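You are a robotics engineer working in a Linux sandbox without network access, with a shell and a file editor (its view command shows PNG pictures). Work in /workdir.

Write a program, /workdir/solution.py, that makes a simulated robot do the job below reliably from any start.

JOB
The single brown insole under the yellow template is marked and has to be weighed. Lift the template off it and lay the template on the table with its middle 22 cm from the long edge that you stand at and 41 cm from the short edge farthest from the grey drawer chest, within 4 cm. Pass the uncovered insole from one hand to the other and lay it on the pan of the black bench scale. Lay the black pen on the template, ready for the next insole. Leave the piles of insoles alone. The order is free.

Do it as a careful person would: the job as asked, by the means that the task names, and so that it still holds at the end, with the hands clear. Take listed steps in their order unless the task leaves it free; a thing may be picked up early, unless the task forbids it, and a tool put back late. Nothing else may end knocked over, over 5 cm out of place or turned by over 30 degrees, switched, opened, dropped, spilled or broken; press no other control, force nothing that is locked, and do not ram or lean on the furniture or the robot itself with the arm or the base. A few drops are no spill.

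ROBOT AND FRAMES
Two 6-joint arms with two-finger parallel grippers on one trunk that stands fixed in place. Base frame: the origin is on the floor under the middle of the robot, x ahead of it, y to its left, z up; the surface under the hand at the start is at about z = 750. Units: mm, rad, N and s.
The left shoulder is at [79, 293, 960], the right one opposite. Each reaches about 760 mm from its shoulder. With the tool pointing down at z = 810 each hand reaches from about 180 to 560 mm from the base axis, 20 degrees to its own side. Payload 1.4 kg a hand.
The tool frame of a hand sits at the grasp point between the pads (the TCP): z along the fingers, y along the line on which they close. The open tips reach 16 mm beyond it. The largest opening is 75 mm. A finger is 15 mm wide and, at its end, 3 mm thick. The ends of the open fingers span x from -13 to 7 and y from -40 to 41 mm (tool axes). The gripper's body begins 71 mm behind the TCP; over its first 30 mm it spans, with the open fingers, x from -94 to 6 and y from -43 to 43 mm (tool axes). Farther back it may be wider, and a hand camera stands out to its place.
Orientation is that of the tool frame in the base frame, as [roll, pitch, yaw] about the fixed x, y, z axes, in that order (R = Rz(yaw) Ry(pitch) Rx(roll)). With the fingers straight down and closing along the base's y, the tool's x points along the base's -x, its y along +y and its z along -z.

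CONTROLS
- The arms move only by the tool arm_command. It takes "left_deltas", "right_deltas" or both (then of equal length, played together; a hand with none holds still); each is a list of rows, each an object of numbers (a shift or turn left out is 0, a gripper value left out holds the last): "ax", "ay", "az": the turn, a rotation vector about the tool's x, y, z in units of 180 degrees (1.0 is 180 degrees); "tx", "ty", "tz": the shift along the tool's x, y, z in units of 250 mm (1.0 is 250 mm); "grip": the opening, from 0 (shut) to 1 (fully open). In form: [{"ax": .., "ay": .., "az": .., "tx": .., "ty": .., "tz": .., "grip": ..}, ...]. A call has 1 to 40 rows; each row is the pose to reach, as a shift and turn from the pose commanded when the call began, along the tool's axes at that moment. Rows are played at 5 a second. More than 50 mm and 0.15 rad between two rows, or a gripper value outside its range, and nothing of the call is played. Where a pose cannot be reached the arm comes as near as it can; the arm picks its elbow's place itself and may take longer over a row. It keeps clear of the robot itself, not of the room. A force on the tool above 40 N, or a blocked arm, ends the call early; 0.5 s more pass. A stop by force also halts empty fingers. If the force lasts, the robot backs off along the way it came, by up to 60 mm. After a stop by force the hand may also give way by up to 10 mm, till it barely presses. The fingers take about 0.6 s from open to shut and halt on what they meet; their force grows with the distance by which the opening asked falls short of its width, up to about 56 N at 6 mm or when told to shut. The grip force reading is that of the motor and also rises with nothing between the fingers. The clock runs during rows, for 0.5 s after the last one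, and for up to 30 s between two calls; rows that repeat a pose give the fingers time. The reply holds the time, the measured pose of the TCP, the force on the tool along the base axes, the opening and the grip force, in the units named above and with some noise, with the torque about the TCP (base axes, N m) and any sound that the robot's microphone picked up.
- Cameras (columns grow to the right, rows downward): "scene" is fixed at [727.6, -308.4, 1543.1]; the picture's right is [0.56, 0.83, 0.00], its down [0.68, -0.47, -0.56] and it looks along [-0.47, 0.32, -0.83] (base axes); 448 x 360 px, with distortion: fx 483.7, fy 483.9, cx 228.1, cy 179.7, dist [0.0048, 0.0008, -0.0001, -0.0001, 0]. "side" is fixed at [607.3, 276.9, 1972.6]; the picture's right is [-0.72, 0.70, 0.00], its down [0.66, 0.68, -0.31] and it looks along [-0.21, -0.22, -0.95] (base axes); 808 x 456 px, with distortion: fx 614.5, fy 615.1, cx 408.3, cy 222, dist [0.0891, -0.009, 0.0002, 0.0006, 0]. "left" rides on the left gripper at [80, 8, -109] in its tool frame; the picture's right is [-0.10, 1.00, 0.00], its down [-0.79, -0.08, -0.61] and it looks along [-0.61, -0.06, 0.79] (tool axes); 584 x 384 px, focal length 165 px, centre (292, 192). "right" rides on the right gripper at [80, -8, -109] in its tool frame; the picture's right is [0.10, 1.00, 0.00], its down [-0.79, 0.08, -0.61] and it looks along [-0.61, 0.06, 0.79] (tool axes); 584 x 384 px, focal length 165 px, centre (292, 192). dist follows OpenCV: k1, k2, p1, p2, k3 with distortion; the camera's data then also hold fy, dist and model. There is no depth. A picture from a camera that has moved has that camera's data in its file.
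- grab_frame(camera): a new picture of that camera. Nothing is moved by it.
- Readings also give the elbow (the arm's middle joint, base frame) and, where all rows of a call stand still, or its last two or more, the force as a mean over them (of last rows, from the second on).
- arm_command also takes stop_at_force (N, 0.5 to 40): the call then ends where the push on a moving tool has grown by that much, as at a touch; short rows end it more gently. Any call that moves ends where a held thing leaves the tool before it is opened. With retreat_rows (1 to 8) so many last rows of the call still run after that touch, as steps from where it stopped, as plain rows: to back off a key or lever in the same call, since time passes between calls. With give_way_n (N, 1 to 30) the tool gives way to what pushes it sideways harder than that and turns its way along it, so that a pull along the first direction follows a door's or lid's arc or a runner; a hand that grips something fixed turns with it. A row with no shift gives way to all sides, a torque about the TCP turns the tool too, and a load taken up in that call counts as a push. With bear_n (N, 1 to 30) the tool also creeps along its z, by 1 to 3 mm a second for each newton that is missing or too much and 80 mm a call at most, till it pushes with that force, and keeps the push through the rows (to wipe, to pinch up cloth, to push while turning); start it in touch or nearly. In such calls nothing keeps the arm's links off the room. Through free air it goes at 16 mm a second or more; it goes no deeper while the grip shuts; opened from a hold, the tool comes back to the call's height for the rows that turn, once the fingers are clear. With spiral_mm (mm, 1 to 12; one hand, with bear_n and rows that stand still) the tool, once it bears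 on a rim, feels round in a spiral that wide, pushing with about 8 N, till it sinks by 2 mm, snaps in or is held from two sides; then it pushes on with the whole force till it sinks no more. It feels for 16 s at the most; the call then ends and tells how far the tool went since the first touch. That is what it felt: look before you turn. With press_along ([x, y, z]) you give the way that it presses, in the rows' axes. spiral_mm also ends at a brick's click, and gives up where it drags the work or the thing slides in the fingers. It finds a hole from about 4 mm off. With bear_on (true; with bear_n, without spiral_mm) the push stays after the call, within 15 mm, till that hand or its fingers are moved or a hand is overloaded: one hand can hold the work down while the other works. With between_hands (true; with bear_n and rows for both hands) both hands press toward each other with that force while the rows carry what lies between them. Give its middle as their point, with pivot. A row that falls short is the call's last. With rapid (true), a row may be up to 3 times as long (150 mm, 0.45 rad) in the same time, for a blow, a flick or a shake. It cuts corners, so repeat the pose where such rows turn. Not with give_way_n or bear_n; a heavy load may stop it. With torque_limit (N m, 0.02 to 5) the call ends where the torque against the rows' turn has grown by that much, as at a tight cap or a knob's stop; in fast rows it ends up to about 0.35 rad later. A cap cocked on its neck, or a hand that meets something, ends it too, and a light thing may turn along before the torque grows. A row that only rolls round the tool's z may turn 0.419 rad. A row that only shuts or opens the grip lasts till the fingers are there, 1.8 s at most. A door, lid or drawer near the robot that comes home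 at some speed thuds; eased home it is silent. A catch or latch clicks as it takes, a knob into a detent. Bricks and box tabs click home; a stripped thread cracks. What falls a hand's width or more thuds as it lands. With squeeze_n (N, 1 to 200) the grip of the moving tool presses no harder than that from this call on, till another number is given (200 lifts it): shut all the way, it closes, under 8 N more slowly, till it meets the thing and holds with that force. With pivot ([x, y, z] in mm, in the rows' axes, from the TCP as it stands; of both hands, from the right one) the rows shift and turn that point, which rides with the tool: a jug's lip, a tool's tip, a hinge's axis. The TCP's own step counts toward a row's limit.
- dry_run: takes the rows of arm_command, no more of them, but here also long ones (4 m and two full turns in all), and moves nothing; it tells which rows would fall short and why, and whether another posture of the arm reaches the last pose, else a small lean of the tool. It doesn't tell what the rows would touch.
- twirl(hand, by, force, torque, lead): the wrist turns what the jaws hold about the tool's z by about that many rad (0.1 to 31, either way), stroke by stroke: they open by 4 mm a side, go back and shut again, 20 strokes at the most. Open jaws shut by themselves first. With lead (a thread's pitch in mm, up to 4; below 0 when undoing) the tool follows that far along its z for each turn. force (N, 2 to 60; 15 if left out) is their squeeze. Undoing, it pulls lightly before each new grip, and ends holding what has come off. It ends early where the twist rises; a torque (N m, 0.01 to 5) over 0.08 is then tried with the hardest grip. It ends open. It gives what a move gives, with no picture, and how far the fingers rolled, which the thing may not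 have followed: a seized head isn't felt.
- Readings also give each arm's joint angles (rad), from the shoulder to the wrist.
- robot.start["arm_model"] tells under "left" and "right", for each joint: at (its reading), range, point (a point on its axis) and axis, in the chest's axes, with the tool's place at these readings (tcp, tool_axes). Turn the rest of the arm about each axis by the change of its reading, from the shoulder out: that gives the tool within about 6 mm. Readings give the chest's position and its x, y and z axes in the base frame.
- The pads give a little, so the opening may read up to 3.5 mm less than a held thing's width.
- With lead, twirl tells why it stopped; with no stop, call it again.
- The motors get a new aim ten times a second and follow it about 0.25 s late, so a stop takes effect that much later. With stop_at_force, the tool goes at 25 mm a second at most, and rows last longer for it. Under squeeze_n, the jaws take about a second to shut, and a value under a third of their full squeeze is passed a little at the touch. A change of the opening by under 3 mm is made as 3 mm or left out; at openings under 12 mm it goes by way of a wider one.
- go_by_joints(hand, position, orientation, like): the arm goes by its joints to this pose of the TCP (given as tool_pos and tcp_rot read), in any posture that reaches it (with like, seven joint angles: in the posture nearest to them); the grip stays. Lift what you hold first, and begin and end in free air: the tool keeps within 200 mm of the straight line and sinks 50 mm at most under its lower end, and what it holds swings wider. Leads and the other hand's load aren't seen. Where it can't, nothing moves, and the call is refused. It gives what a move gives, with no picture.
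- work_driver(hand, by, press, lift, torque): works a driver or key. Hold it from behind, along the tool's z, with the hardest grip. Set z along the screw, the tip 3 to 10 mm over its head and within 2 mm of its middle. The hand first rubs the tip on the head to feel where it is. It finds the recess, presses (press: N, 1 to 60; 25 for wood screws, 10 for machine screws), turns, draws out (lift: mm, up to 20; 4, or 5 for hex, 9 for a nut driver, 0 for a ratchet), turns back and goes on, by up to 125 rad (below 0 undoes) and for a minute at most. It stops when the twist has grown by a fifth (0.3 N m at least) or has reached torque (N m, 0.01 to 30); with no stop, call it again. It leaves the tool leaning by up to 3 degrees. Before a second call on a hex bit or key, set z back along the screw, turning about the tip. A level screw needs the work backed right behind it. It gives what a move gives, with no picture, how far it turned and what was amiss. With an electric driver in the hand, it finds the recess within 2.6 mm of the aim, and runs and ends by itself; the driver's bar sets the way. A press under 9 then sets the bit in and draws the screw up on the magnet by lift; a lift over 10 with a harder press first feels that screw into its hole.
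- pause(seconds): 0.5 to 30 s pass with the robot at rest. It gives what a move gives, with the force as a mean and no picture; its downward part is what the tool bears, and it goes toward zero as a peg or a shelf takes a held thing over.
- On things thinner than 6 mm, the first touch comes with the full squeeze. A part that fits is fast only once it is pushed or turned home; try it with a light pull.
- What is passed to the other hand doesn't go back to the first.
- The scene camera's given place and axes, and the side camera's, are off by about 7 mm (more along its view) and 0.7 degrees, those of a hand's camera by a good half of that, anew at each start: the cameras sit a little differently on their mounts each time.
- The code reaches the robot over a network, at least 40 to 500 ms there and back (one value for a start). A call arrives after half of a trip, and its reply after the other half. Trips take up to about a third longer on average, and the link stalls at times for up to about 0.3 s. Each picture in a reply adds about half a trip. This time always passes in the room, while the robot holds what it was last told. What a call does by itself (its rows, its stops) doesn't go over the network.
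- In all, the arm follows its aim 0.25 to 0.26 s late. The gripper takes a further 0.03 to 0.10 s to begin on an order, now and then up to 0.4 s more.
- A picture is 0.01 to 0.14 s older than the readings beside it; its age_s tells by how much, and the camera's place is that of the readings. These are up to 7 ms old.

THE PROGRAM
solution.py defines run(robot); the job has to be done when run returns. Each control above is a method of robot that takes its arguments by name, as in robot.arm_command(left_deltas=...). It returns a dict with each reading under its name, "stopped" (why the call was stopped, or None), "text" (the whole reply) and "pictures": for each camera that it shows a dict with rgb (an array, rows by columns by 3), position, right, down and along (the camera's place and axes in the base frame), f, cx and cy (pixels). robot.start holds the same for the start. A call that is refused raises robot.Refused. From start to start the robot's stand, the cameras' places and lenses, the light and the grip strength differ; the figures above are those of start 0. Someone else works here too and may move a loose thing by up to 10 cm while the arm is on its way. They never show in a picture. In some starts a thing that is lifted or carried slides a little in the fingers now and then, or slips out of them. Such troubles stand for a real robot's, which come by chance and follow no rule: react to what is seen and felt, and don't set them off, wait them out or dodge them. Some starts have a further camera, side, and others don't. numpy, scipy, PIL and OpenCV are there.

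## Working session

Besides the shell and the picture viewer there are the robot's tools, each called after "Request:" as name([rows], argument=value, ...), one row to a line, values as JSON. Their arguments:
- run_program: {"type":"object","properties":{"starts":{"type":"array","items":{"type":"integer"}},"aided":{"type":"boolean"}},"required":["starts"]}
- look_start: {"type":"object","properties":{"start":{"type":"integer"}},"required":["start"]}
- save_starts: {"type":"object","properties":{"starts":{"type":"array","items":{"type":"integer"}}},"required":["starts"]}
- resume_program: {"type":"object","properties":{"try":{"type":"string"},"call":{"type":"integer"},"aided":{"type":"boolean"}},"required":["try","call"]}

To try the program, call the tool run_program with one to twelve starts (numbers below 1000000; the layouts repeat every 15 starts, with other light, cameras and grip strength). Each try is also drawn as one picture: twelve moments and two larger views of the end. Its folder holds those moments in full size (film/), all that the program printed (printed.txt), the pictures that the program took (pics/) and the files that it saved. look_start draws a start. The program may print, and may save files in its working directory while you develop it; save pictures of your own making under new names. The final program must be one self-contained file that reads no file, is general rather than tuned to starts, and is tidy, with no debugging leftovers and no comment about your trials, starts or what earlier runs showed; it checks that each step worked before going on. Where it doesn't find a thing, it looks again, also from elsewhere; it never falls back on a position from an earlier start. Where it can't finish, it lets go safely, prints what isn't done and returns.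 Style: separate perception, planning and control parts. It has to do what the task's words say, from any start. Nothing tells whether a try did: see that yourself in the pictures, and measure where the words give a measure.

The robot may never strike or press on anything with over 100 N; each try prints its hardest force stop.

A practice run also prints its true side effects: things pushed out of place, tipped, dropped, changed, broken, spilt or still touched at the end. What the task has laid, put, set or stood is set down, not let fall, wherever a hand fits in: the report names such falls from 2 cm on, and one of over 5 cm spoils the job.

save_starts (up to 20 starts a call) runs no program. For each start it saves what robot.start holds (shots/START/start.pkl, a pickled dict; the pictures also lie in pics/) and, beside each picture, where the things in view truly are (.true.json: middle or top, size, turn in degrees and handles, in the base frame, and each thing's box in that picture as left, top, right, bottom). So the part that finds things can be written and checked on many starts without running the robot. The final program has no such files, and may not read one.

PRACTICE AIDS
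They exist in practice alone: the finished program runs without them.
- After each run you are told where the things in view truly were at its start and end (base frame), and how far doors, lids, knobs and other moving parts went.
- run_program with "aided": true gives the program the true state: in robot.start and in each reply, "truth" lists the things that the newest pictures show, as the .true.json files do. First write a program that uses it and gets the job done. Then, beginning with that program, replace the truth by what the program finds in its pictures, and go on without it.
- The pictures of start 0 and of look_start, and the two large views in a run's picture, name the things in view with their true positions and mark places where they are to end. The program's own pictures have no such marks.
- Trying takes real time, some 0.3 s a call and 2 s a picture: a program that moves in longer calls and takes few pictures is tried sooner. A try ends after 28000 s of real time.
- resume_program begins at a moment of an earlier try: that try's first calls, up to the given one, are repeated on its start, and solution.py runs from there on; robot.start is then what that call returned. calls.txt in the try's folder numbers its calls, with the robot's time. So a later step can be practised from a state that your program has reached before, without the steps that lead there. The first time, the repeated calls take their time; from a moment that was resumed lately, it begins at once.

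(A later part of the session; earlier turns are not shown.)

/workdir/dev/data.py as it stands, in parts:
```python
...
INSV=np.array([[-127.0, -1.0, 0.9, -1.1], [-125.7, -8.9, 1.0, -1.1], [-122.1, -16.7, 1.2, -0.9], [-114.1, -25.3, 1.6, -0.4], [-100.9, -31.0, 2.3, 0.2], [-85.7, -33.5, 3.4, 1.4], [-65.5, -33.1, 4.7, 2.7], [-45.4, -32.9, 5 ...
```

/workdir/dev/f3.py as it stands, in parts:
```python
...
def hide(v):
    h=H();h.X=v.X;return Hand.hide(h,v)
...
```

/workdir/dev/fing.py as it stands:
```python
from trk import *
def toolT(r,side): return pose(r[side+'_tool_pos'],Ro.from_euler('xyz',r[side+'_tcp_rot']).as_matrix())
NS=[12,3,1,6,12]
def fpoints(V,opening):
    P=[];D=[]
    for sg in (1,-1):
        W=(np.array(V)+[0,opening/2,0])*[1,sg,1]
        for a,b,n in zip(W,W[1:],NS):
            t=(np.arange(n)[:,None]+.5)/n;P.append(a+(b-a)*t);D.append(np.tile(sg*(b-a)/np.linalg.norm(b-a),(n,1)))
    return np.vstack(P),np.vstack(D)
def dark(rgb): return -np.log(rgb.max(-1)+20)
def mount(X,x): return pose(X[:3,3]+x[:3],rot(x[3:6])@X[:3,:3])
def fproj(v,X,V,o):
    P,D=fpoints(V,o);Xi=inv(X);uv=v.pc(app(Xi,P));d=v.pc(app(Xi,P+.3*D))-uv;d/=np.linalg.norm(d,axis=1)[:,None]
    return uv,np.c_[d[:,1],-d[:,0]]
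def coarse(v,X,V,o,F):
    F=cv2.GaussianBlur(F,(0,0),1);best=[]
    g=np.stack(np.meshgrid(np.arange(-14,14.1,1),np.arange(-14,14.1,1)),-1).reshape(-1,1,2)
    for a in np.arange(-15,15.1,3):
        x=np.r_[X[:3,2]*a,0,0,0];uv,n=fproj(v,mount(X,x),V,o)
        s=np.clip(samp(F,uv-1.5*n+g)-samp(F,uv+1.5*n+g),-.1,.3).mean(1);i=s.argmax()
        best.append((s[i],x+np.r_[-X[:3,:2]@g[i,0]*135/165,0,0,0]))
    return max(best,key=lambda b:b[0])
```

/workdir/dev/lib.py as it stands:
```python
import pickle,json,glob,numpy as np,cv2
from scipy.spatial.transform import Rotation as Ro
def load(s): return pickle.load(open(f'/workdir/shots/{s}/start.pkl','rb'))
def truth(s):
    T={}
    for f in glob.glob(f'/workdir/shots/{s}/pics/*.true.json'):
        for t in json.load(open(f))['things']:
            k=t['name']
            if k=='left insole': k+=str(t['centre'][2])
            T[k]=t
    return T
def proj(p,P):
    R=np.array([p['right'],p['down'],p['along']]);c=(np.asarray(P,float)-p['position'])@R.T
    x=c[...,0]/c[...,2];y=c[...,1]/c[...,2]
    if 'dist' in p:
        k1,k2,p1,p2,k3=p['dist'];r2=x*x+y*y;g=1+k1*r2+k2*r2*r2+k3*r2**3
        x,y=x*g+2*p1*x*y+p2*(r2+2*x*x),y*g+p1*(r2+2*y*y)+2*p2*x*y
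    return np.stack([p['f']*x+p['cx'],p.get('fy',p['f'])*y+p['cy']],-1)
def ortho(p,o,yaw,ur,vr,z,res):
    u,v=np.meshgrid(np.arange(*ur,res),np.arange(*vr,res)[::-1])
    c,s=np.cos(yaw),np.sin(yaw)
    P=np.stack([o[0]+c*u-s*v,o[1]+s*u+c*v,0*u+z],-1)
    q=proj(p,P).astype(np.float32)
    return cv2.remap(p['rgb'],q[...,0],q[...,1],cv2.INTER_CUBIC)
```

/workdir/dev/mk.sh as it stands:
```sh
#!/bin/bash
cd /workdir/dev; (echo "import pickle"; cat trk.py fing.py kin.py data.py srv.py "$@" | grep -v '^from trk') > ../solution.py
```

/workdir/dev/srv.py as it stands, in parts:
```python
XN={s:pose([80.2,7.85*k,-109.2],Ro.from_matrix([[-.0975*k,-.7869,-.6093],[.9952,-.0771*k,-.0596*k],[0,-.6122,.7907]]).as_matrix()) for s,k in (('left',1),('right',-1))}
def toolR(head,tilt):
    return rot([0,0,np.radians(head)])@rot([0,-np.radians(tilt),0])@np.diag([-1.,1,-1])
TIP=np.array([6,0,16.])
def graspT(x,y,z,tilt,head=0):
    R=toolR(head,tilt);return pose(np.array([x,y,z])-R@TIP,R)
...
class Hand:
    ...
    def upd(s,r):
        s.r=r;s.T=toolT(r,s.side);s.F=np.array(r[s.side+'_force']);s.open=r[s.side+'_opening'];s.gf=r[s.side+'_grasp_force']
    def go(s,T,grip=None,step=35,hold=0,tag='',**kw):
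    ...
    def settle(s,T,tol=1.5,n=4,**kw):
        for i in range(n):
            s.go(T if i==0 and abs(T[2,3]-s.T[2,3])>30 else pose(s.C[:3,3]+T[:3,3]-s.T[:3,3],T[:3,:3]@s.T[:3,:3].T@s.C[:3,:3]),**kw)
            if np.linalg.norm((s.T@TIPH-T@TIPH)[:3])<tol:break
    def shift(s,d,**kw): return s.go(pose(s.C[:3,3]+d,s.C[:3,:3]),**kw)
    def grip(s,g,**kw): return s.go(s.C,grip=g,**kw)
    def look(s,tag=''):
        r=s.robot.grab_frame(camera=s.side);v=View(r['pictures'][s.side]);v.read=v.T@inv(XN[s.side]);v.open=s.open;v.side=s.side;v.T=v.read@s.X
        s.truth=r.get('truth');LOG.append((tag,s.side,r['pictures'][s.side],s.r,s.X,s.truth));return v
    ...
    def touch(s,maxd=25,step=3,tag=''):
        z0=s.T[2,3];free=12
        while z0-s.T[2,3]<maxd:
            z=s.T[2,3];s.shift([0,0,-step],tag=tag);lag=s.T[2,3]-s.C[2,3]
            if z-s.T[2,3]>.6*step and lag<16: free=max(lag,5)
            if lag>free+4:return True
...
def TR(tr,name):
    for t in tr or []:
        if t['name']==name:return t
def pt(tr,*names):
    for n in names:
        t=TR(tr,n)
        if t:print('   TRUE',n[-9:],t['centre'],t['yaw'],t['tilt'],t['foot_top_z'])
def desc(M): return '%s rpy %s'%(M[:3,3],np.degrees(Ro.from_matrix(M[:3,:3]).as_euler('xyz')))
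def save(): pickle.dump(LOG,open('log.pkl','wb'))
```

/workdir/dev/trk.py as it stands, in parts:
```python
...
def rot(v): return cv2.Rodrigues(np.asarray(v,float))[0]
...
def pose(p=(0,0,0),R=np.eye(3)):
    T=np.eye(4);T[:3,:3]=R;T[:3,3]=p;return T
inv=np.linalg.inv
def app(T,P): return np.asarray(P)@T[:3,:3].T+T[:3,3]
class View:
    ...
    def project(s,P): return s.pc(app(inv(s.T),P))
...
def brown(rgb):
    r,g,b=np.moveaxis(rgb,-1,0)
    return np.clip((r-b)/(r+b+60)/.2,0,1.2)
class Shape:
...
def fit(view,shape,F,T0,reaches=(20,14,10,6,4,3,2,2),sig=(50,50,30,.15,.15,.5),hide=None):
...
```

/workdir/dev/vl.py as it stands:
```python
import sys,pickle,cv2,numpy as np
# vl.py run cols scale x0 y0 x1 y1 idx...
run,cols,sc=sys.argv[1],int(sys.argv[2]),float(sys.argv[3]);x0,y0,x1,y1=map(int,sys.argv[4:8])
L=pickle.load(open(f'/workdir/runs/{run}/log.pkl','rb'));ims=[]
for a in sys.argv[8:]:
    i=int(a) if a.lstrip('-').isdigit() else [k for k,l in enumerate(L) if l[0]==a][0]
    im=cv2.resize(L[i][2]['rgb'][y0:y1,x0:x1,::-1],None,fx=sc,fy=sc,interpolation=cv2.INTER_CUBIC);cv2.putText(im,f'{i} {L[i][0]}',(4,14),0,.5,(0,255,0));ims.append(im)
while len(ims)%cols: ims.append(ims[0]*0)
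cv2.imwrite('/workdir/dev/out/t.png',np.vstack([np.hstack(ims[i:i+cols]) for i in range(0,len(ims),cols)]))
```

```bash
cd /workdir; head -28 runs/010_start0/printed.txt; python3 dev/vl.py 010_start0 3 1 0 0 584 384 i80 i6 itouch iclosed ilifted ihand
```

```text
mount [ 2.2 -1.3 -3.9] [ 0.2  0.2 -0.1] frac 0.84
mount [-1.3 -0.5  1.2] [-0.2  0.1  0.1] frac 0.81
touch 0.98 tip [-22.2   3.5   1.7] rpy [ 0.5 -0.   0.1] obj [502.4  95.3 763.7] rpy [  1.8  -3.1 -46.3]
close p [487.  115.2 780. ] err [ 4.4 -2.8  9.2] F [-0.9  0.6  3.3] open 33.8 33.1 
i80 1.00 tip [-50.9   0.8  73.9] rpy [0.7 2.4 2.4] obj [511.7  93.2 761.2] rpy [ -0.5  -2.4 -46.7]
i35 1.00 tip [-86.3  -1.5  31.4] rpy [-0.2  0.8  0.5] obj [510.4  96.2 762.4] rpy [ -0.5  -2.5 -46.5]
i12 1.00 tip [-88.5  -2.1  10.8] rpy [-0.2  0.1 -0.2] obj [510.3  97.3 762.4] rpy [ -0.4  -2.6 -46.3]
i6 1.00 tip [-88.    0.    6.6] rpy [ 0.1 -0.1  0.4] obj [509.7  96.9 761.8] rpy [ -0.5  -2.7 -46.4]
itouch 1.00 tip [-87.9   0.2  -4. ] rpy [-0.1 -0.2  0.4] obj [509.1  96.9 761.1] rpy [ -0.3  -2.6 -46.4]
close p [448.2 160.7 770.9] err [ 6.  -3.4 11.2] F [-1.3  0.5  0.2] open 17.7 0.1 stopped in row 3 (left hand): the held thing left the tool; the commanded pose is now the measured one
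iclosed 0.97 tip [-128.1   -1.5   -4.9] rpy [ 2.  -1.6 -0.3] obj [542.1  66.6 764.4] rpy [ -2.4  -2.2 -46. ]
lift p [445.9 161.7 819.1] err [-2.3  1.  -6.8] F [-0.4  0.5 -1.5] open 0.0 17.7 
ilifted 0.40 tip [-165.4  -36.3   13.8] rpy [-9.8 -2.  24.7] obj [541.   16.1 788.1] rpy [  9.    2.4 -70.2]
   TRUE ht insole [545.0, 69.0, 756.0] -44.0 0 [750.0, 761.0]
ihand 0.85 tip [-184.    -3.4   -8.2] rpy [-10.9 -10.8   5.6] obj [497.6 -35.2 792.6] rpy [  0.1   9.  -70.6]
   TRUE ht insole [545.0, 69.0, 756.0] -44.0 0 [750.0, 761.0]
r60 0.20 tip [ 43.9 -23.9  60.1] rpy [ -2.3   1.8 171.1] obj [497.3 -31.1 786.7] rpy [ -3.2   9.3 -68.2]
r30 p [505.3 -44.6 839.6] err [ -4.2 -16.3   0.8] F [-2.8 -1.4  0.2] open 75.0 0.0 
r30 p [501.5 -42.2 828. ] err [ -3.  -15.9  -3.3] F [ 2.1 -0.2 -0.8] open 75.0 0.0 
r30 p [498.  -42.8 824.7] err [ -5.4 -16.1 -10.6] F [ 3.6  0.2 -1.8] open 75.0 0.0 
r30 p [502.3 -41.2 836. ] err [ -3.5 -14.8  -6.7] F [11.8  3.4 -0.6] open 75.0 0.1 
r30 0.22 tip [-26.9 -22.7  36. ] rpy [  -9.1    1.7 -174.6] obj [518.4 -50.4 775.9] rpy [-12.9   9.8 -73.8]
r12 p [509.2 -49.6 831.6] err [-10.4  -0.3  26.2] F [0.5 0.2 2.5] open 75.0 0.1 
r12 p [503.  -51.7 815.7] err [-27.1  -2.7  36.5] F [ 5.2  2.3 -0.8] open 75.0 0.0 
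r12 p [502.7 -51.9 815.4] err [-44.   -5.4  46.5] F [ 0.4  0.3 -1.3] open 75.0 0.1 
r12 p [503.2 -52.1 815.4] err [-60.5  -8.2  56.6] F [-1.5  0.6 -0.4] open 75.0 0.0 
r12 0.21 tip [  2.7 -18.2  30.5] rpy [  -0.1   -3.8 -176.5] obj [511.  -38.6 767.1] rpy [ -9.1   4.5 -76.8]
r-8 p [440.7 -42.5 806.1] err [-65.6  -7.9  29.3] F [ 1.2  0.3 -2.1] open 75.0 0.1 
```

View /workdir/dev/out/t.png

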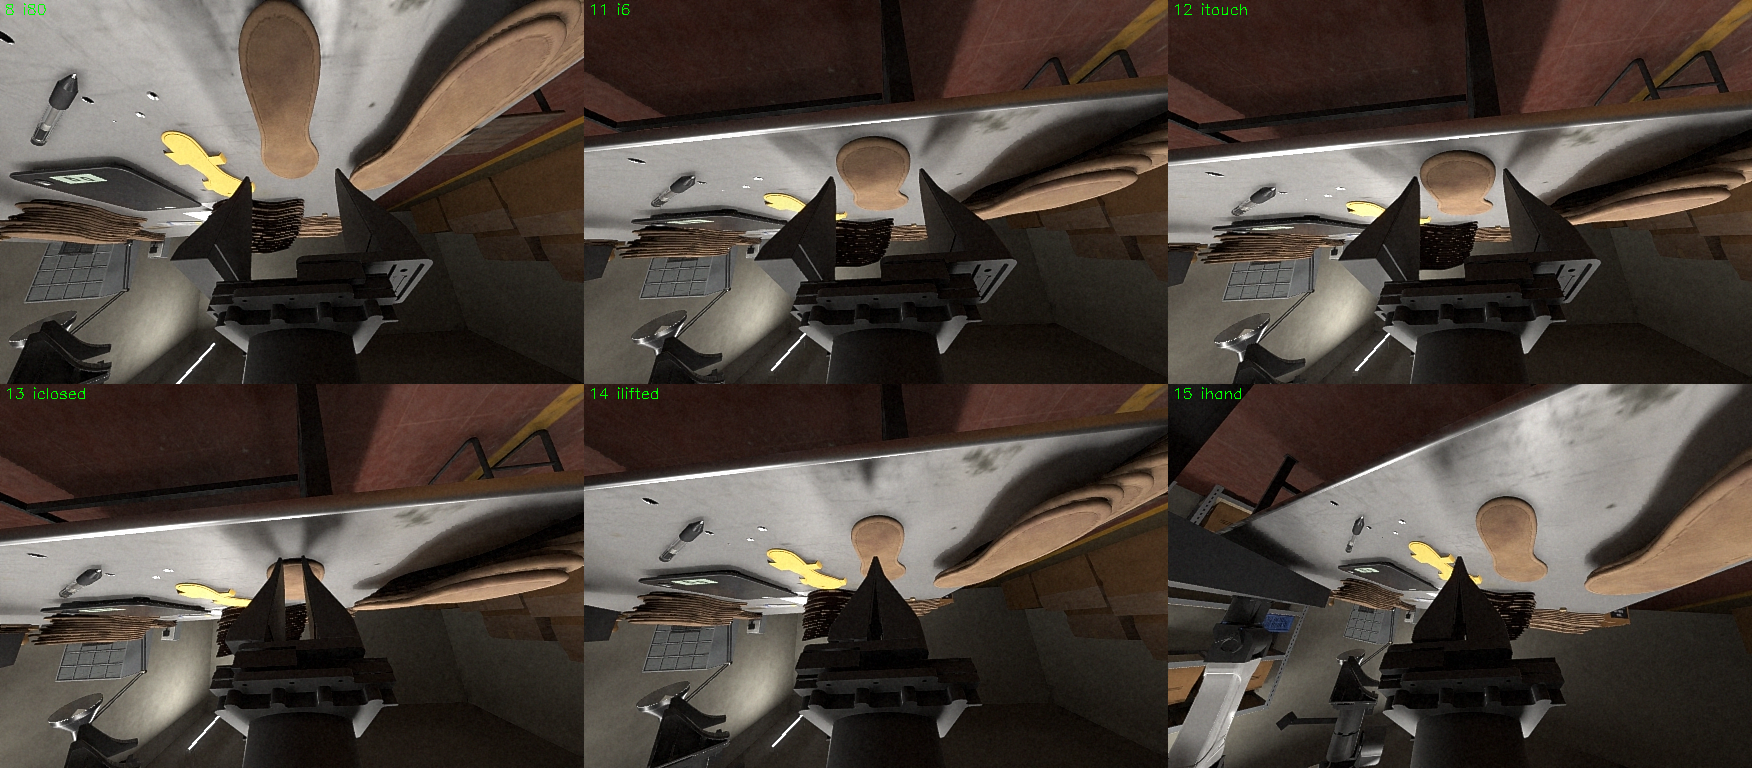

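```bash
cd /workdir; sed -n 30,62p runs/010_start0/calls.txt | cut -c1-150; cd dev; cat > e8.py <<'E'
WIDE=(30,20,20,14,10,6,4,3,2,2)
def run(robot):
  try:
    SI=Shape(INSV);L=Hand(robot,'left');L.X=mount(XN['left'],np.r_[-1.3,-.5,1.2,np.radians([-.2,.1,.1])])
    def tru():
        L.look();t=TR(L.truth,'right insole');return pose(np.array(t['centre'])+[0,0,2],rot([0,0,np.radians(t['yaw'])]))
    def see(tag,H=L,sh=SI,f=brown,pr=True,**kw):
        nonlocal O
        v=H.look(tag);O,q=fit(v,sh,f(v.rgb),O,hide=H.hide(v),**kw)
        if pr:print(tag,'%.2f'%q['frac'],'tip',desc(inv(O)@v.read@pose(TIP,toolR(0,tl).T)),L.open,L.gf)
    for x,y,tl,sq in [(-30,-4,35,20),(-30,-4,15,20),(-72,-1.7,35,20),(-72,-1.7,15,20),(-72,-1.7,35,40),(-85,-1.7,15,20)]:
        O=tru()
        L.go(O@graspT(-50,-2,80,tl));see('i80',reaches=WIDE,pr=0)
        L.settle(O@graspT(x,y,30,tl),tol=3);see('i35',pr=0)
        L.settle(O@graspT(x,y,8,tl));see('i12',pr=0)
        L.touch(step=2.5);see(f'x{x} t{tl} s{sq}')
        r=L.grip(0,squeeze_n=sq,hold=2);see('closed')
        if not r['stopped']:
            M=inv(L.T)@O
            r=L.shift([0,0,45],step=10);O=L.T@M;see('lifted');pt(L.truth,'right insole')
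            L.shift([0,0,-28]);L.touch()
        L.grip(75,hold=1);L.shift([0,0,70])
  finally: save()
E
./mk.sh e8.py
```

```text
30 27.6 s arm_command
31 28.4 s arm_command
32 29.2 s arm_command
33 30.0 s arm_command
34 30.8 s arm_command
35 31.5 s arm_command
36 32.3 s arm_command
37 33.1 s arm_command
38 33.9 s arm_command
39 35.1 s arm_command
40 36.2 s arm_command
41 37.2 s arm_command
42 39.0 s arm_command
43 39.1 s grab_frame
44 40.1 s arm_command
45 40.2 s grab_frame
46 41.1 s arm_command
47 41.8 s arm_command
48 42.6 s arm_command
49 43.4 s arm_command
50 43.5 s grab_frame
51 44.3 s arm_command
52 45.1 s arm_command
53 45.9 s arm_command
54 46.0 s grab_frame
55 46.8 s arm_command
56 47.6 s arm_command
57 48.4 s arm_command
58 49.2 s arm_command
59 49.9 s arm_command
60 50.7 s arm_command
61 51.5 s arm_command
62 51.6 s grab_frame
```

Request:
resume_program(try="010_start0", call=42, aided=true)

```text
start 0: the program ran to its end; ended at 190 s after 189 calls; force stops 0; side effects: none; picture: runs/011_start0/film.png
truly, at the start (base frame, mm): left marking template middle [501.0, 98.0, 759.0], turned -45.0 degrees; table marking spot top [481.0, -85.0, 750.0], turned -135.0 degrees; right insole middle [510.0, 99.0, 756.0], turned -45.0 degrees; bench scale pan top [380.0, -225.0, 768.0], turned -135.0 degrees; pen middle [305.0, -11.0, 755.0], turned -108.0 degrees; bench scale tare button middle [268.0, -190.0, 769.0], slid to -0.0 (shut 0.0, open 2.0); left insole middle [611.0, 197.0, 791.0], turned -45.0 degrees; left insole middle [608.0, 202.0, 785.0], turned -45.0 degrees; bench scale middle [368.0, -212.0, 759.0], turned -135.0 degrees; left insole middle [619.0, 214.0, 780.0], turned -47.0 degrees; left insole middle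 [624.0, 230.0, 774.0], turned -49.0 degrees; left insole middle [629.0, 243.0, 767.0], turned -51.0 degrees; left insole middle [633.0, 253.0, 761.0], turned -51.0 degrees; left insole middle [636.0, 262.0, 755.0], turned -52.0 degrees; paper slip middle [541.0, -272.0, 751.0], its own corners [[532.0, -228.0, 750.0], [497.0, -264.0, 750.0], [549.0, -316.0, 750.0], [585.0, -281.0, 750.0]], 100% lying open; marked left insole middle [273.0, -479.0, 805.0], turned 136.0 degrees
truly, at the end (base frame, mm): left marking template middle [474.0, -57.0, 755.0], turned -44.0 degrees; table marking spot top [481.0, -85.0, 750.0], turned -135.0 degrees; right insole middle [500.0, 78.0, 756.0], turned -39.0 degrees; bench scale pan top [380.0, -225.0, 768.0], turned -135.0 degrees; pen middle [305.0, -11.0, 755.0], turned -108.0 degrees; left insole middle [611.0, 197.0, 791.0], turned -45.0 degrees; left insole middle [608.0, 202.0, 785.0], turned -45.0 degrees; left insole middle [619.0, 214.0, 780.0], turned -47.0 degrees; left insole middle [624.0, 230.0, 774.0], turned -49.0 degrees; left insole middle [629.0, 243.0, 767.0], turned -51.0 degrees; left insole middle [633.0, 253.0, 761.0], turned -51.0 degrees; left insole middle [636.0, 262.0, 755.0], turned -52.0 degrees; bench scale tare button middle [268.0, -190.0, 769.0], slid to -0.0 (shut 0.0, open 2.0); marked left insole middle [275.0, -495.0, 824.0], turned 131.0 degrees; marked left insole middle [273.0, -489.0, 818.0], turned 132.0 degrees; bench scale middle [368.0, -212.0, 759.0], turned -135.0 degrees
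truly, parts that move: bench scale tare button slides from 0 (shut) to 2 (open) mm: -0 at the start, -0 to -0 on the way, -0 at the end
x-30 t35 s20 1.00 tip [-32.4  -5.4  -4.1] rpy [-0.7  0.8  0.2] 74.7 0.1
closed 0.70 tip [-63.2  -6.1  16.8] rpy [ 6.1  5.1 -0.9] 46.8 14.2
lifted 0.73 tip [-63.5  -7.3  20.6] rpy [ 8.1  7.1 -0.7] 45.3 16.5
   TRUE ht insole [508.0, 94.0, 780.0] -47.0 2 [770.0, 790.0]
x-30 t15 s20 1.00 tip [-27.4  -3.9  -4.6] rpy [ 0.3 -0.5 -0.5] 75.0 0.1
closed 0.62 tip [-27.7  -1.4  16.6] rpy [ 0.9  7.2 -4.1] 55.2 12.9
lifted 0.69 tip [-25.1   2.3  26.8] rpy [-4.6 12.  -5.6] 49.0 16.2
   TRUE ht insole [500.0, 88.0, 780.0] -44.0 1 [770.0, 789.0]
x-72 t35 s20 1.00 tip [-70.1  -0.8  -4.1] rpy [ 0.  -0.   0.1] 74.7 0.0
closed 0.81 tip [-103.9   -0.4   19.9] rpy [ 2.7  3.7 -0.9] 47.7 14.1
lifted 0.84 tip [-111.    -1.3   28.4] rpy [ 6.1  6.4 -1.2] 44.3 16.2
   TRUE ht insole [493.0, 83.0, 777.0] -42.0 2 [768.0, 787.0]
x-72 t15 s20 1.00 tip [-71.2  -1.9  -4.5] rpy [-0.3  0.1  0.2] 75.0 0.0
closed 0.78 tip [-88.8  -8.7  33.9] rpy [13.9  7.7 -0. ] 46.8 14.4
lifted 0.73 tip [-88.7 -13.1  37.3] rpy [19.4  9.3  0.8] 44.3 15.8
   TRUE ht insole [492.0, 83.0, 777.0] -43.0 2 [768.0, 787.0]
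x-72 t35 s40 1.00 tip [-71.   -0.8  -4.1] rpy [-0.   0.2  0.1] 75.0 0.1
closed 0.87 tip [-113.8    3.6   28.1] rpy [ 2.6  5.7 -4. ] 45.6 18.6
lifted 0.77 tip [-130.8    4.6   46.8] rpy [ 5.   8.9 -4.2] 39.7 33.2
   TRUE ht insole [488.0, 81.0, 780.0] -40.0 2 [769.0, 791.0]
x-85 t15 s20 0.99 tip [-81.2   0.5  -4.5] rpy [-0.1 -0.5  0.2] 74.7 0.1
closed 0.81 tip [-92.4   2.2  12.7] rpy [-10.9   4.   -0.9] 54.6 9.9
lifted 0.80 tip [-104.4    0.9   29.2] rpy [ 2.3  1.3 -2.8] 49.9 1.2
   TRUE ht insole [490.0, 82.0, 771.0] -39.0 7 [750.0, 793.0]
```

```bash
cd /workdir; python3 -c "
import pickle
L=pickle.load(open('runs/011_start0/log.pkl','rb'));print([(i,l[0]) for i,l in enumerate(L)])"; python3 dev/vl.py 011_start0 4 2 180 110 400 270 4 5 6 12 18 19 20 26 33 34 40 41
```

```text
[(0, ''), (1, 'i80'), (2, 'i35'), (3, 'i12'), (4, 'x-30 t35 s20'), (5, 'closed'), (6, 'lifted'), (7, ''), (8, 'i80'), (9, 'i35'), (10, 'i12'), (11, 'x-30 t15 s20'), (12, 'closed'), (13, 'lifted'), (14, ''), (15, 'i80'), (16, 'i35'), (17, 'i12'), (18, 'x-72 t35 s20'), (19, 'closed'), (20, 'lifted'), (21, ''), (22, 'i80'), (23, 'i35'), (24, 'i12'), (25, 'x-72 t15 s20'), (26, 'closed'), (27, 'lifted'), (28, ''), (29, 'i80'), (30, 'i35'), (31, 'i12'), (32, 'x-72 t35 s40'), (33, 'closed'), (34, 'lifted'), (35, ''), (36, 'i80'), (37, 'i35'), (38, 'i12'), (39, 'x-85 t15 s20'), (40, 'closed'), (41, 'lifted')]
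```

View /workdir/dev/out/t.png

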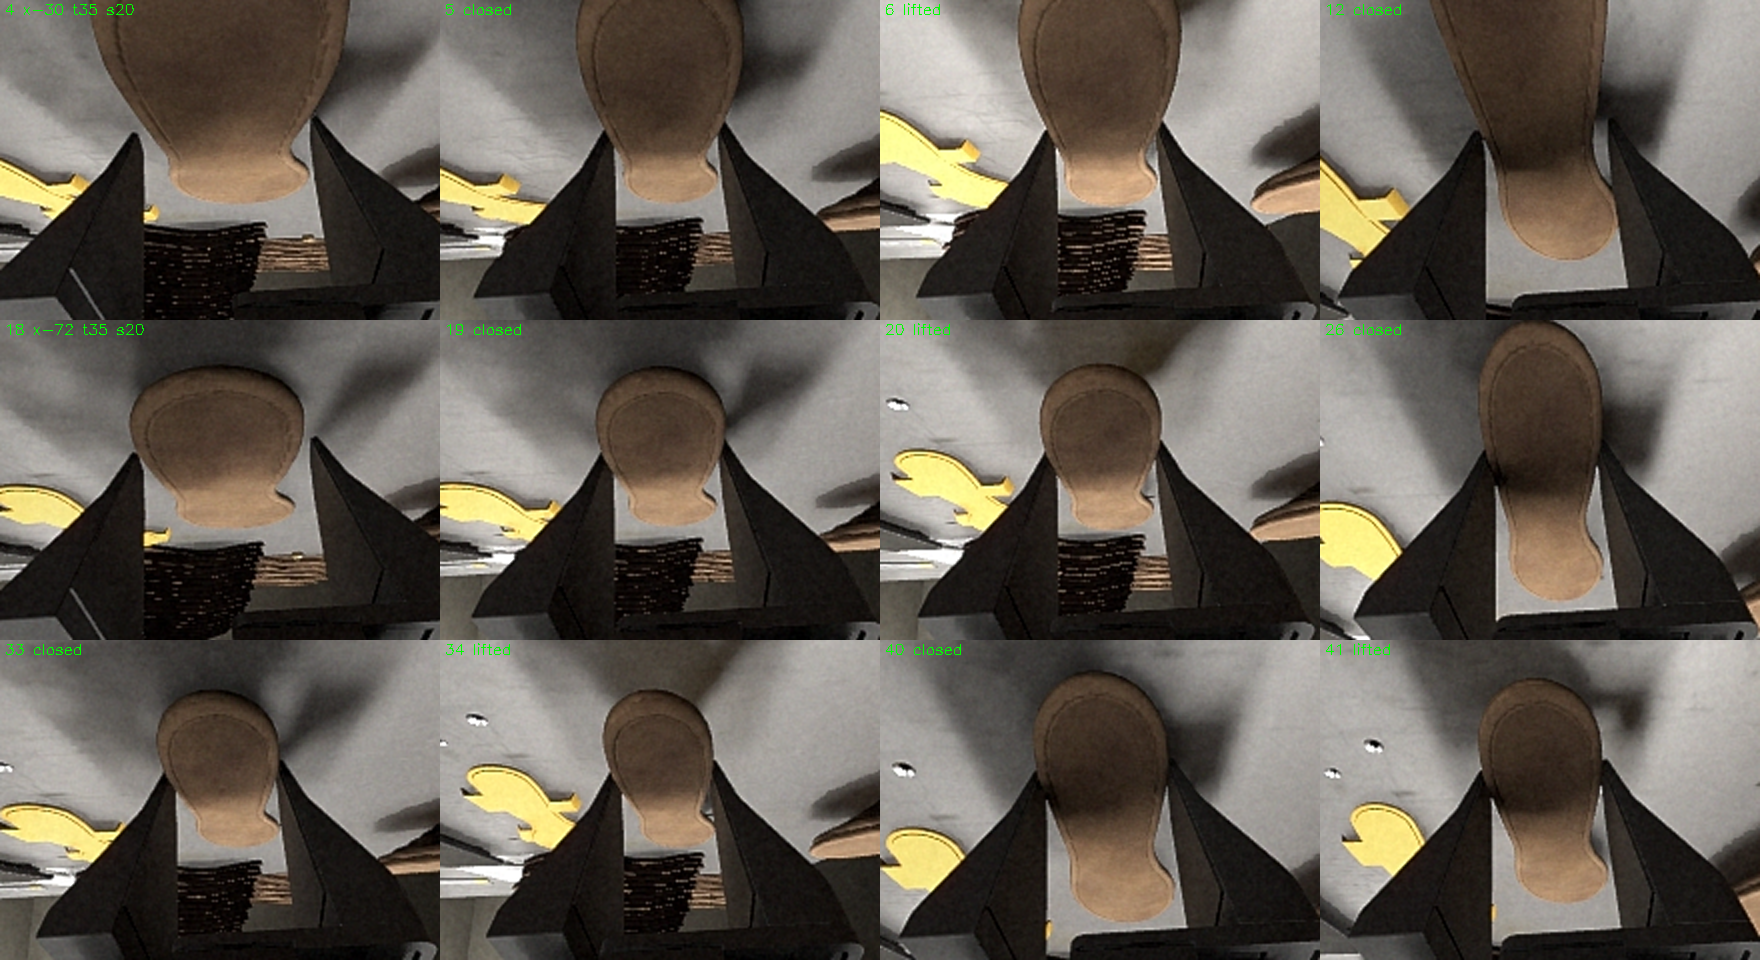

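```bash
cd /workdir/dev; cat > e9.py <<'E'
WIDE=(30,20,20,14,10,6,4,3,2,2)
def run(robot):
  try:
    SI=Shape(INSV);L=Hand(robot,'left');L.X=mount(XN['left'],np.r_[-1.3,-.5,1.2,np.radians([-.2,.1,.1])])
    def tru():
        L.look();t=TR(L.truth,'right insole');return pose(np.array(t['centre'])+[0,0,2],rot([0,0,np.radians(t['yaw'])]))
    def see(tag,H=L,sh=SI,f=brown,pr=True,**kw):
        nonlocal O
        v=H.look(tag);O,q=fit(v,sh,f(v.rgb),O,hide=H.hide(v),**kw)
        if pr:print(tag,'%.2f'%q['frac'],'tip',desc(inv(O)@v.read@pose(TIP,toolR(0,tl).T)),L.open,L.gf)
    for x,y,tl,sq,g in [(-78,-1.7,35,6,0),(-78,-1.7,35,12,0),(-78,-1.7,35,200,56),(-78,-1.7,35,200,52),(-78,-1.7,35,200,47),(-78,-1.7,35,20,0)]:
        O=tru()
        L.go(O@graspT(-50,-2,80,tl));see('i80',reaches=WIDE,pr=0)
        L.settle(O@graspT(x,y,30,tl),tol=3);see('i35',pr=0)
        L.settle(O@graspT(x,y,8,tl));see('i12',pr=0)
        L.touch(step=2.5);see(f'x{x} t{tl} s{sq} g{g}')
        r=L.grip(g,squeeze_n=sq);s=[(L.open,L.gf)]
        for i in range(4): L.upd(robot.pause(seconds=.7));s.append((L.open,L.gf))
        print(s);L.look('closed');print('   ',TR(L.truth,'right insole'))
        if not r['stopped']:
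            r=L.shift([0,0,55],step=10);s=[(L.open,L.gf)];L.look('lifted');pt(L.truth,'right insole')
            for i in range(2): L.upd(robot.pause(seconds=4));s.append((L.open,L.gf))
            print(s);L.look('later');pt(L.truth,'right insole')
            L.shift([0,0,-38]);L.touch()
        L.grip(75,hold=1);L.shift([0,0,70])
  finally: save()
E
./mk.sh e9.py
```

```text
(no output)
```

Request:
resume_program(try="010_start0", call=42, aided=true)

```text
start 0: the program ran to its end; ended at 248 s after 215 calls; force stops 0; side effects: none; picture: runs/012_start0/film.png
truly, at the start (base frame, mm): left marking template middle [501.0, 98.0, 759.0], turned -45.0 degrees; table marking spot top [481.0, -85.0, 750.0], turned -135.0 degrees; right insole middle [510.0, 99.0, 756.0], turned -45.0 degrees; bench scale pan top [380.0, -225.0, 768.0], turned -135.0 degrees; pen middle [305.0, -11.0, 755.0], turned -108.0 degrees; bench scale tare button middle [268.0, -190.0, 769.0], slid to -0.0 (shut 0.0, open 2.0); left insole middle [611.0, 197.0, 791.0], turned -45.0 degrees; left insole middle [608.0, 202.0, 785.0], turned -45.0 degrees; bench scale middle [368.0, -212.0, 759.0], turned -135.0 degrees; left insole middle [619.0, 214.0, 780.0], turned -47.0 degrees; left insole middle [624.0, 230.0, 774.0], turned -49.0 degrees; left insole middle [629.0, 243.0, 767.0], turned -51.0 degrees; left insole middle [633.0, 253.0, 761.0], turned -51.0 degrees; left insole middle [636.0, 262.0, 755.0], turned -52.0 degrees; paper slip middle [541.0, -272.0, 751.0], its own corners [[532.0, -228.0, 750.0], [497.0, -264.0, 750.0], [549.0, -316.0, 750.0], [585.0, -281.0, 750.0]], 100% lying open; marked left insole middle [273.0, -479.0, 805.0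], turned 136.0 degrees
truly, at the end (base frame, mm): left marking template middle [474.0, -57.0, 755.0], turned -44.0 degrees; table marking spot top [481.0, -85.0, 750.0], turned -135.0 degrees; right insole middle [506.0, 102.0, 756.0], turned -41.0 degrees; bench scale pan top [380.0, -225.0, 768.0], turned -135.0 degrees; pen middle [305.0, -11.0, 755.0], turned -108.0 degrees; left insole middle [608.0, 202.0, 785.0], turned -45.0 degrees; left insole middle [611.0, 197.0, 791.0], turned -45.0 degrees; left insole middle [619.0, 214.0, 780.0], turned -47.0 degrees; left insole middle [624.0, 230.0, 774.0], turned -49.0 degrees; left insole middle [629.0, 243.0, 767.0], turned -51.0 degrees; left insole middle [633.0, 253.0, 761.0], turned -51.0 degrees; left insole middle [636.0, 262.0, 755.0], turned -52.0 degrees; bench scale tare button middle [268.0, -190.0, 769.0], slid to -0.0 (shut 0.0, open 2.0); marked left insole middle [275.0, -495.0, 824.0], turned 131.0 degrees; marked left insole middle [273.0, -489.0, 818.0], turned 132.0 degrees; bench scale middle [368.0, -212.0, 759.0], turned -135.0 degrees
truly, parts that move: bench scale tare button slides from 0 (shut) to 2 (open) mm: -0 at the start, -0 to -0 on the way, -0 at the end
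lt': 0, 'foot_top_z': [750.0, 761.0]}
   TRUE ht insole [501.0, 104.0, 777.0] -46.0 10 [749.0, 805.0]
[(54.9, 3.2), (51.5, 6.3), (51.5, 6.3)]
   TRUE ht insole [501.0, 104.0, 777.0] -45.0 10 [749.0, 805.0]
x-78 t35 s12 g0 0.99 tip [-77.1   0.2  -4.1] rpy [-0.  -0.   0.2] 75.0 0.0
[(58.3, 7.0), (52.4, 12.3), (51.1, 7.3), (50.8, 7.4), (50.8, 6.6)]
    {'name': 'right insole', 'centre': [513.0, 102.0, 756.0], 'size': [254.0, 92.0, 11.0], 'yaw': -45.0, 'tilt': 0, 'foot_top_z': [750.0, 761.0]}
   TRUE ht insole [502.0, 106.0, 787.0] -45.0 2 [776.0, 799.0]
[(49.3, 7.8), (49.3, 7.9), (49.3, 8.2)]
   TRUE ht insole [502.0, 105.0, 788.0] -45.0 2 [777.0, 799.0]
x-78 t35 s200 g56 1.00 tip [-76.9  -0.8  -4. ] rpy [-0.1  0.1  0. ] 74.7 0.1
[(56.4, 4.2), (56.4, 4.0), (56.4, 4.0), (56.4, 3.4), (56.4, 3.2)]
    {'name': 'right insole', 'centre': [509.0, 101.0, 756.0], 'size': [254.0, 92.0, 11.0], 'yaw': -43.0, 'tilt': 0, 'foot_top_z': [750.0, 761.0]}
   TRUE ht insole [500.0, 104.0, 779.0] -43.0 10 [749.0, 808.0]
[(56.4, 2.8), (56.4, 3.2), (56.4, 3.2)]
   TRUE ht insole [501.0, 104.0, 779.0] -43.0 11 [749.0, 809.0]
x-78 t35 s200 g52 1.00 tip [-76.5  -1.2  -4.1] rpy [ 0.1 -0.3 -0. ] 75.0 0.1
 p [444.4 149.  770.1] err [ 1.2 -3.6 12.4] F [ 0.3  0.  -0.2] open 51.1 6.4 stopped in row 1 (left hand): the held thing left the tool; the commanded pose is now the measured one
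[(51.1, 6.4), (51.1, 6.2), (51.1, 6.6), (51.1, 6.4), (51.1, 5.7)]
    {'name': 'right insole', 'centre': [506.0, 99.0, 756.0], 'size': [254.0, 92.0, 11.0], 'yaw': -41.0, 'tilt': 0, 'foot_top_z': [750.0, 761.0]}
x-78 t35 s200 g47 1.00 tip [-77.4  -1.9  -4.1] rpy [-0.1  0.2 -0. ] 74.7 0.1
[(48.4, 9.2), (48.4, 9.6), (48.4, 9.2), (48.4, 9.5), (48.4, 9.0)]
    {'name': 'right insole', 'centre': [509.0, 98.0, 756.0], 'size': [254.0, 92.0, 11.0], 'yaw': -41.0, 'tilt': 0, 'foot_top_z': [750.0, 761.0]}
   TRUE ht insole [497.0, 102.0, 786.0] -41.0 2 [776.0, 797.0]
[(48.4, 8.8), (48.4, 9.2), (48.4, 8.6)]
   TRUE ht insole [498.0, 102.0, 787.0] -41.0 2 [776.0, 798.0]
x-78 t35 s20 g0 1.00 tip [-76.6   0.2  -4. ] rpy [-0.1  0.2  0.1] 74.7 0.1
[(47.1, 13.1), (45.0, 15.8), (44.6, 16.4), (44.3, 16.5), (44.3, 15.7)]
    {'name': 'right insole', 'centre': [510.0, 101.0, 756.0], 'size': [254.0, 92.0, 11.0], 'yaw': -41.0, 'tilt': 0, 'foot_top_z': [750.0, 761.0]}
   TRUE ht insole [497.0, 105.0, 787.0] -41.0 3 [775.0, 799.0]
[(44.0, 16.7), (44.0, 16.1), (44.0, 16.0)]
   TRUE ht insole [498.0, 105.0, 788.0] -41.0 3 [776.0, 800.0]
```

```bash
cd /workdir/dev; cat > q1.py <<'E'
from lib import *
from trk import *
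from fing import *
from data import *
exec(open('srv.py').read())
import pickle
def views(run):
    for tag,side,p,r,X,tr in pickle.load(open(f'/workdir/runs/{run}/log.pkl','rb')):
        v=View(p);v.read=v.T@inv(XN[side]);v.open=r[side+'_opening'];v.side=side;v.T=v.read@X;v.X=X;yield tag,v,tr
class H: pass
if __name__=='__main__':
  for run in ('011_start0','012_start0'):
    O=None
    for tag,v,tr in views(run):
        h=H();h.X=v.X;hide=Hand.hide(h,v);F=brown(v.rgb)
        if tag=='i80':
            t=TR(tr,'right insole');O=pose(np.array(t['centre'])+[0,0,2],rot([0,0,np.radians(t['yaw'])]));O,q=fit(v,Shape(INSV),F,O,hide=hide,reaches=(30,20,20,14,10,6,4,3,2,2))
        elif tag[:1] in('i','x'): O,q=fit(v,Shape(INSV),F,O,hide=hide);M=inv(v.read)@O
        elif tag in('closed','lifted'):
            res=[]
            for kx in (1,1.05,1.1):
              for k in np.arange(.6,1.01,.02):
                V=INSV*[kx,k,1,1];T,q=fit(v,Shape(V),F,v.read@M,hide=hide,reaches=(10,6,4,3,2,2));res.append((np.minimum(abs(q['r']),1.5).mean(),kx,k,q['frac'],T))
            b=min(res,key=lambda a:a[0]);print(tag,v.open,'%.2f kx %.2f k %.2f frac %.2f'%b[:4],'k*63=%.1f'%(b[2]*63),desc(inv(b[4])@v.read@pose(TIP,toolR(0,35).T)))
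E
python3 q1.py
```

```text
closed 46.8 0.24 kx 1.05 k 0.74 frac 0.97 k*63=46.6 [-48.1  -2.4  -2.6] rpy [-0.2 -0.5  2.3]
lifted 45.3 0.20 kx 1.00 k 0.70 frac 0.98 k*63=44.1 [-41.1  -2.4  -3.7] rpy [0.2 0.9 2.3]
closed 55.2 0.24 kx 1.00 k 0.76 frac 0.99 k*63=47.9 [-27.   -1.6  -6. ] rpy [ 0.  18.9 -1.6]
lifted 49.0 0.24 kx 1.00 k 0.70 frac 0.95 k*63=44.1 [-27.1  -1.3  -3.7] rpy [ 0.9 20.6 -1.8]
closed 47.7 0.20 kx 1.00 k 0.76 frac 1.00 k*63=47.9 [-72.   -1.4  -2.8] rpy [-0.1 -0.6  1.5]
lifted 44.3 0.22 kx 1.00 k 0.70 frac 1.00 k*63=44.1 [-71.   -1.2  -3.4] rpy [1.9 0.5 1.4]
closed 46.8 0.18 kx 1.10 k 0.80 frac 0.98 k*63=50.4 [-88.4  -1.4   4.6] rpy [ 0.8 19.6  1.8]
lifted 44.3 0.24 kx 1.05 k 0.74 frac 0.99 k*63=46.6 [-80.6  -1.4   1.8] rpy [ 1.2 20.6  2. ]
closed 45.6 0.20 kx 1.10 k 0.78 frac 1.00 k*63=49.1 [-93.   -0.2   2.2] rpy [-1.  -0.2 -0.7]
lifted 39.7 0.21 kx 1.00 k 0.64 frac 0.97 k*63=40.3 [-74.4  -0.9  -2.3] rpy [ 1.   0.2 -0.8]
closed 54.6 0.19 kx 1.00 k 0.84 frac 0.99 k*63=52.9 [-81.1  -1.3  -4.5] rpy [-1.  19.2 -0.8]
lifted 49.9 0.19 kx 1.10 k 0.84 frac 1.00 k*63=52.9 [-99.5  -0.6   3.9] rpy [ 1.6 14.5 -0.4]
closed 55.2 0.21 kx 1.00 k 0.86 frac 0.99 k*63=54.2 [-77.9  -1.4  -3.9] rpy [-0.2 -0.3  0.5]
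lifted 54.9 0.41 kx 1.00 k 0.70 frac 0.70 k*63=44.1 [-58.2  -3.4 -10.4] rpy [ 3.6 -8.8 -3.1]
closed 50.8 0.23 kx 1.00 k 0.80 frac 1.00 k*63=50.4 [-77.   -1.3  -3.8] rpy [-0.3 -0.5 -0.1]
lifted 49.3 0.30 kx 1.00 k 0.78 frac 0.97 k*63=49.1 [-78.9  -1.   -2.5] rpy [-0.3 -0.1 -0.3]
closed 56.4 0.23 kx 1.00 k 0.86 frac 1.00 k*63=54.2 [-75.5  -1.4  -4.9] rpy [ 0.1 -0.3  0.2]
lifted 56.4 0.38 kx 1.00 k 0.84 frac 0.93 k*63=52.9 [-72.3  -1.7  -4.8] rpy [ 0.3 -8.6  0.1]
closed 51.1 0.23 kx 1.00 k 0.82 frac 0.99 k*63=51.7 [-79.6  -1.1  -2.1] rpy [-0.5 -0.5 -0.8]
closed 48.4 0.24 kx 1.10 k 0.86 frac 1.00 k*63=54.2 [-100.9   -0.1    3. ] rpy [-0.5 -0.6 -0.8]
lifted 48.4 0.30 kx 1.00 k 0.78 frac 0.95 k*63=49.1 [-81.1  -1.   -1.5] rpy [-0.1  0.5 -0.7]
closed 44.3 0.22 kx 1.00 k 0.70 frac 1.00 k*63=44.1 [-76.2  -1.   -3.9] rpy [ 0.1 -1.1 -0.6]
lifted 44.0 0.25 kx 1.00 k 0.70 frac 1.00 k*63=44.1 [-77.6  -0.9  -2.9] rpy [-0.2 -0.4 -0.5]
```

```bash
cd /workdir; python3 dev/vl.py 010_start0 4 1.7 170 0 420 260 -4 -3 -2 -1
```

```text
(no output)
```

View /workdir/dev/out/t.png

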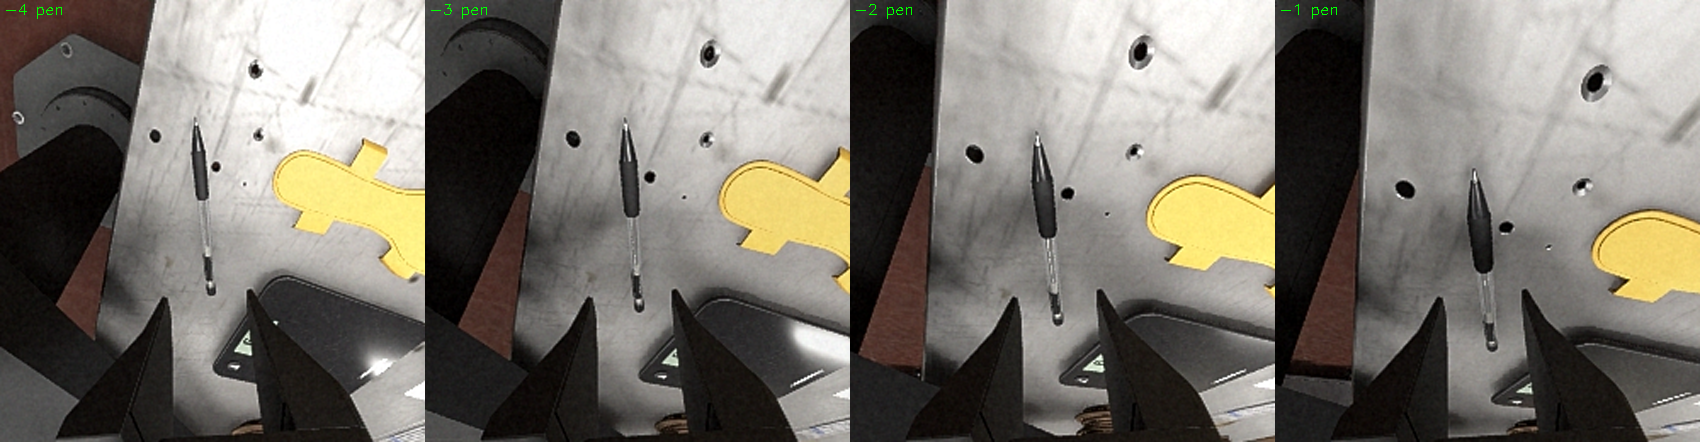

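```bash
cd /workdir/dev; cat > q2.py <<'E'
from q1 import *
L=pickle.load(open('/workdir/runs/010_start0/log.pkl','rb'))
for tag,v,tr in list(views('010_start0'))[-4:]: print(tag,app(v.read,TIP),v.T[:3,3],np.degrees(Ro.from_matrix(v.read[:3,:3]@np.diag([-1,1,-1])).as_euler('xyz')))
print(L[-1][3]['text'])
for l in L:
    if l[0] in('r12','r-8'): print(l[3]['text'][:700]);print(l[3].keys())
ims=[]
for tag,v,tr in list(views('010_start0'))[-4:]:
    O=pose([305,-11,755],rot([0,0,np.radians(-108)]))
    x,y=np.meshgrid(np.arange(-100,100,.2),np.arange(20,-20,-.2));uv=v.project(app(O,np.stack([x,y,0*x],-1))).astype(np.float32)
    im=cv2.remap(v.rgb,uv[...,0],uv[...,1],cv2.INTER_CUBIC).clip(0,255).astype(np.uint8)[:,:,::-1].copy()
    for k in range(0,1000,50): cv2.line(im,(k,0),(k,12),(0,0,255))
    ims.append(im)
cv2.imwrite('out/t.png',np.vstack(ims))
E
python3 q2.py
```

```text
pen [308.1  -1.5 874.3] [343.2  86.2 983. ] [   0.7  -10.5 -108.2]
pen [308.6   0.3 828.6] [349.2 102.1 922.1] [  -0.5  -19.  -107.3]
pen [311.8  -3.3 799.4] [352.7 107.7 881.5] [   1.1  -24.8 -107.8]
pen [307.8  -0.8 774.4] [351.8 109.5 855.9] [  -0.2  -25.  -108.1]
clock: 110.3
left_tool_pos: [307.9, 0.1, 791.0]
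left_tcp_rot: [-3.138, 0.436, 1.253]
left_force: [-1.9, 0.9, 1.6]
left_ft_torque: [0.04, -0.02, -0.02]
left_opening: 40.3
left_grasp_force: 0.1
left_joint angles: [0.812, 0.55, 0.0, 1.911, 0.468, 1.189, -1.037]
left_elbow: [169.0, 186.0, 1185.0]
right_tool_pos: [216.9, -279.6, 979.2]
right_tcp_rot: [3.135, 0.211, -3.134]
right_force: [-0.9, -0.4, -1.9]
right_ft_torque: [0.06, -0.01, 0.07]
right_opening: 75.0
right_grasp_force: 0.0
right_joint angles: [0.117, -0.471, 0.0, 2.169, 1.232, 1.588, 0.108]
right_elbow: [-39.0, -312.0, 1195.1]
left joints allow a turn about the tool's z of: [0.873, -3.142]
chest position: [-0.1, -0.1, 960.0]
chest axes: [[1.0, 0.0, 0.0], [0.0, 1.0, 0.0], [0.0, 0.0, 1.0]]
clock: 70.6
left_tool_pos: [434.7, 141.4, 829.5]
left_tcp_rot: [-2.927, 0.632, 2.126]
left_force: [-2.8, 0.6, 0.5]
left_ft_torque: [0.02, 0.02, 0.05]
left_opening: 0.0
left_grasp_force: 18.2
left_joint angles: [0.234, 0.503, 0.0, 1.871, 0.45, 0.977, -0.756]
left_elbow: [203.1, 266.0, 1191.1]
right_tool_pos: [503.2, -52.1, 815.4]
right_tcp_rot: [2.932, 0.755, -1.414]
right_force: [-1.5, 0.6, -0.4]
right_ft_torque: [-0.05, -0.01, 0.03]
right_opening: 75.0
right_grasp_force: 0.0
right_joint angles: [0.342, 1.34, 0.0, 0.401, 1.513, 0.799, -1.515]
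right_elbow: [321.0, -207.1, 1020.1]
right hand out of reach, approached as far as the arm can: row 1 (row 1: joint 4 at its end (1 is at the shoulder)
dict_keys(['stopped', 'text', 'clock', 'left_tool_pos', 'left_tcp_rot', 'left_force', 'left_ft_torque', 'left_opening', 'left_grasp_force', 'left_joint angles', 'left_elbow', 'right_tool_pos', 'right_tcp_rot', 'right_force', 'right_ft_torque', 'right_opening', 'right_grasp_force', 'right_joint angles', 'right_elbow', 'right hand out of reach, approached as far as the arm can', "right joints allow a turn about the tool's z of", 'chest position', 'chest axes', 'truth', 'pictures'])
clock: 74.9
left_tool_pos: [434.8, 141.4, 829.6]
left_tcp_rot: [-2.927, 0.632, 2.126]
left_force: [-3.5, 0.2, 0.6]
left_ft_torque: [0.04, 0.0, 0.05]
left_opening: 0.0
left_grasp_force: 17.4
left_joint angles: [0.232, 0.503, 0.0, 1.871, 0.45, 0.977, -0.756]
left_elbow: [203.1, 266.0, 1191.1]
right_tool_pos: [510.8, -34.4, 774.7]
right_tcp_rot: [2.936, 0.684, -1.463]
right_force: [-2.4, -1.3, 1.4]
right_ft_torque: [-0.02, -0.01, 0.0]
right_opening: 75.0
right_grasp_force: 0.0
right_joint angles: [0.387, 1.442, 0.0, 0.333, 1.4, 0.862, -1.377]
right_elbow: [320.9, -194.0, 994.0]
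right joints allow a turn about the tool's z of: [0.0, 0.0]
chest position: [-0.1, -0.1, 960.0]
chest axes: [[1.0, 0.0
dict_keys(['stopped', 'text', 'clock', 'left_tool_pos', 'left_tcp_rot', 'left_force', 'left_ft_torque', 'left_opening', 'left_grasp_force', 'left_joint angles', 'left_elbow', 'right_tool_pos', 'right_tcp_rot', 'right_force', 'right_ft_torque', 'right_opening', 'right_grasp_force', 'right_joint angles', 'right_elbow', "right joints allow a turn about the tool's z of", 'chest position', 'chest axes', 'truth', 'pictures'])
```

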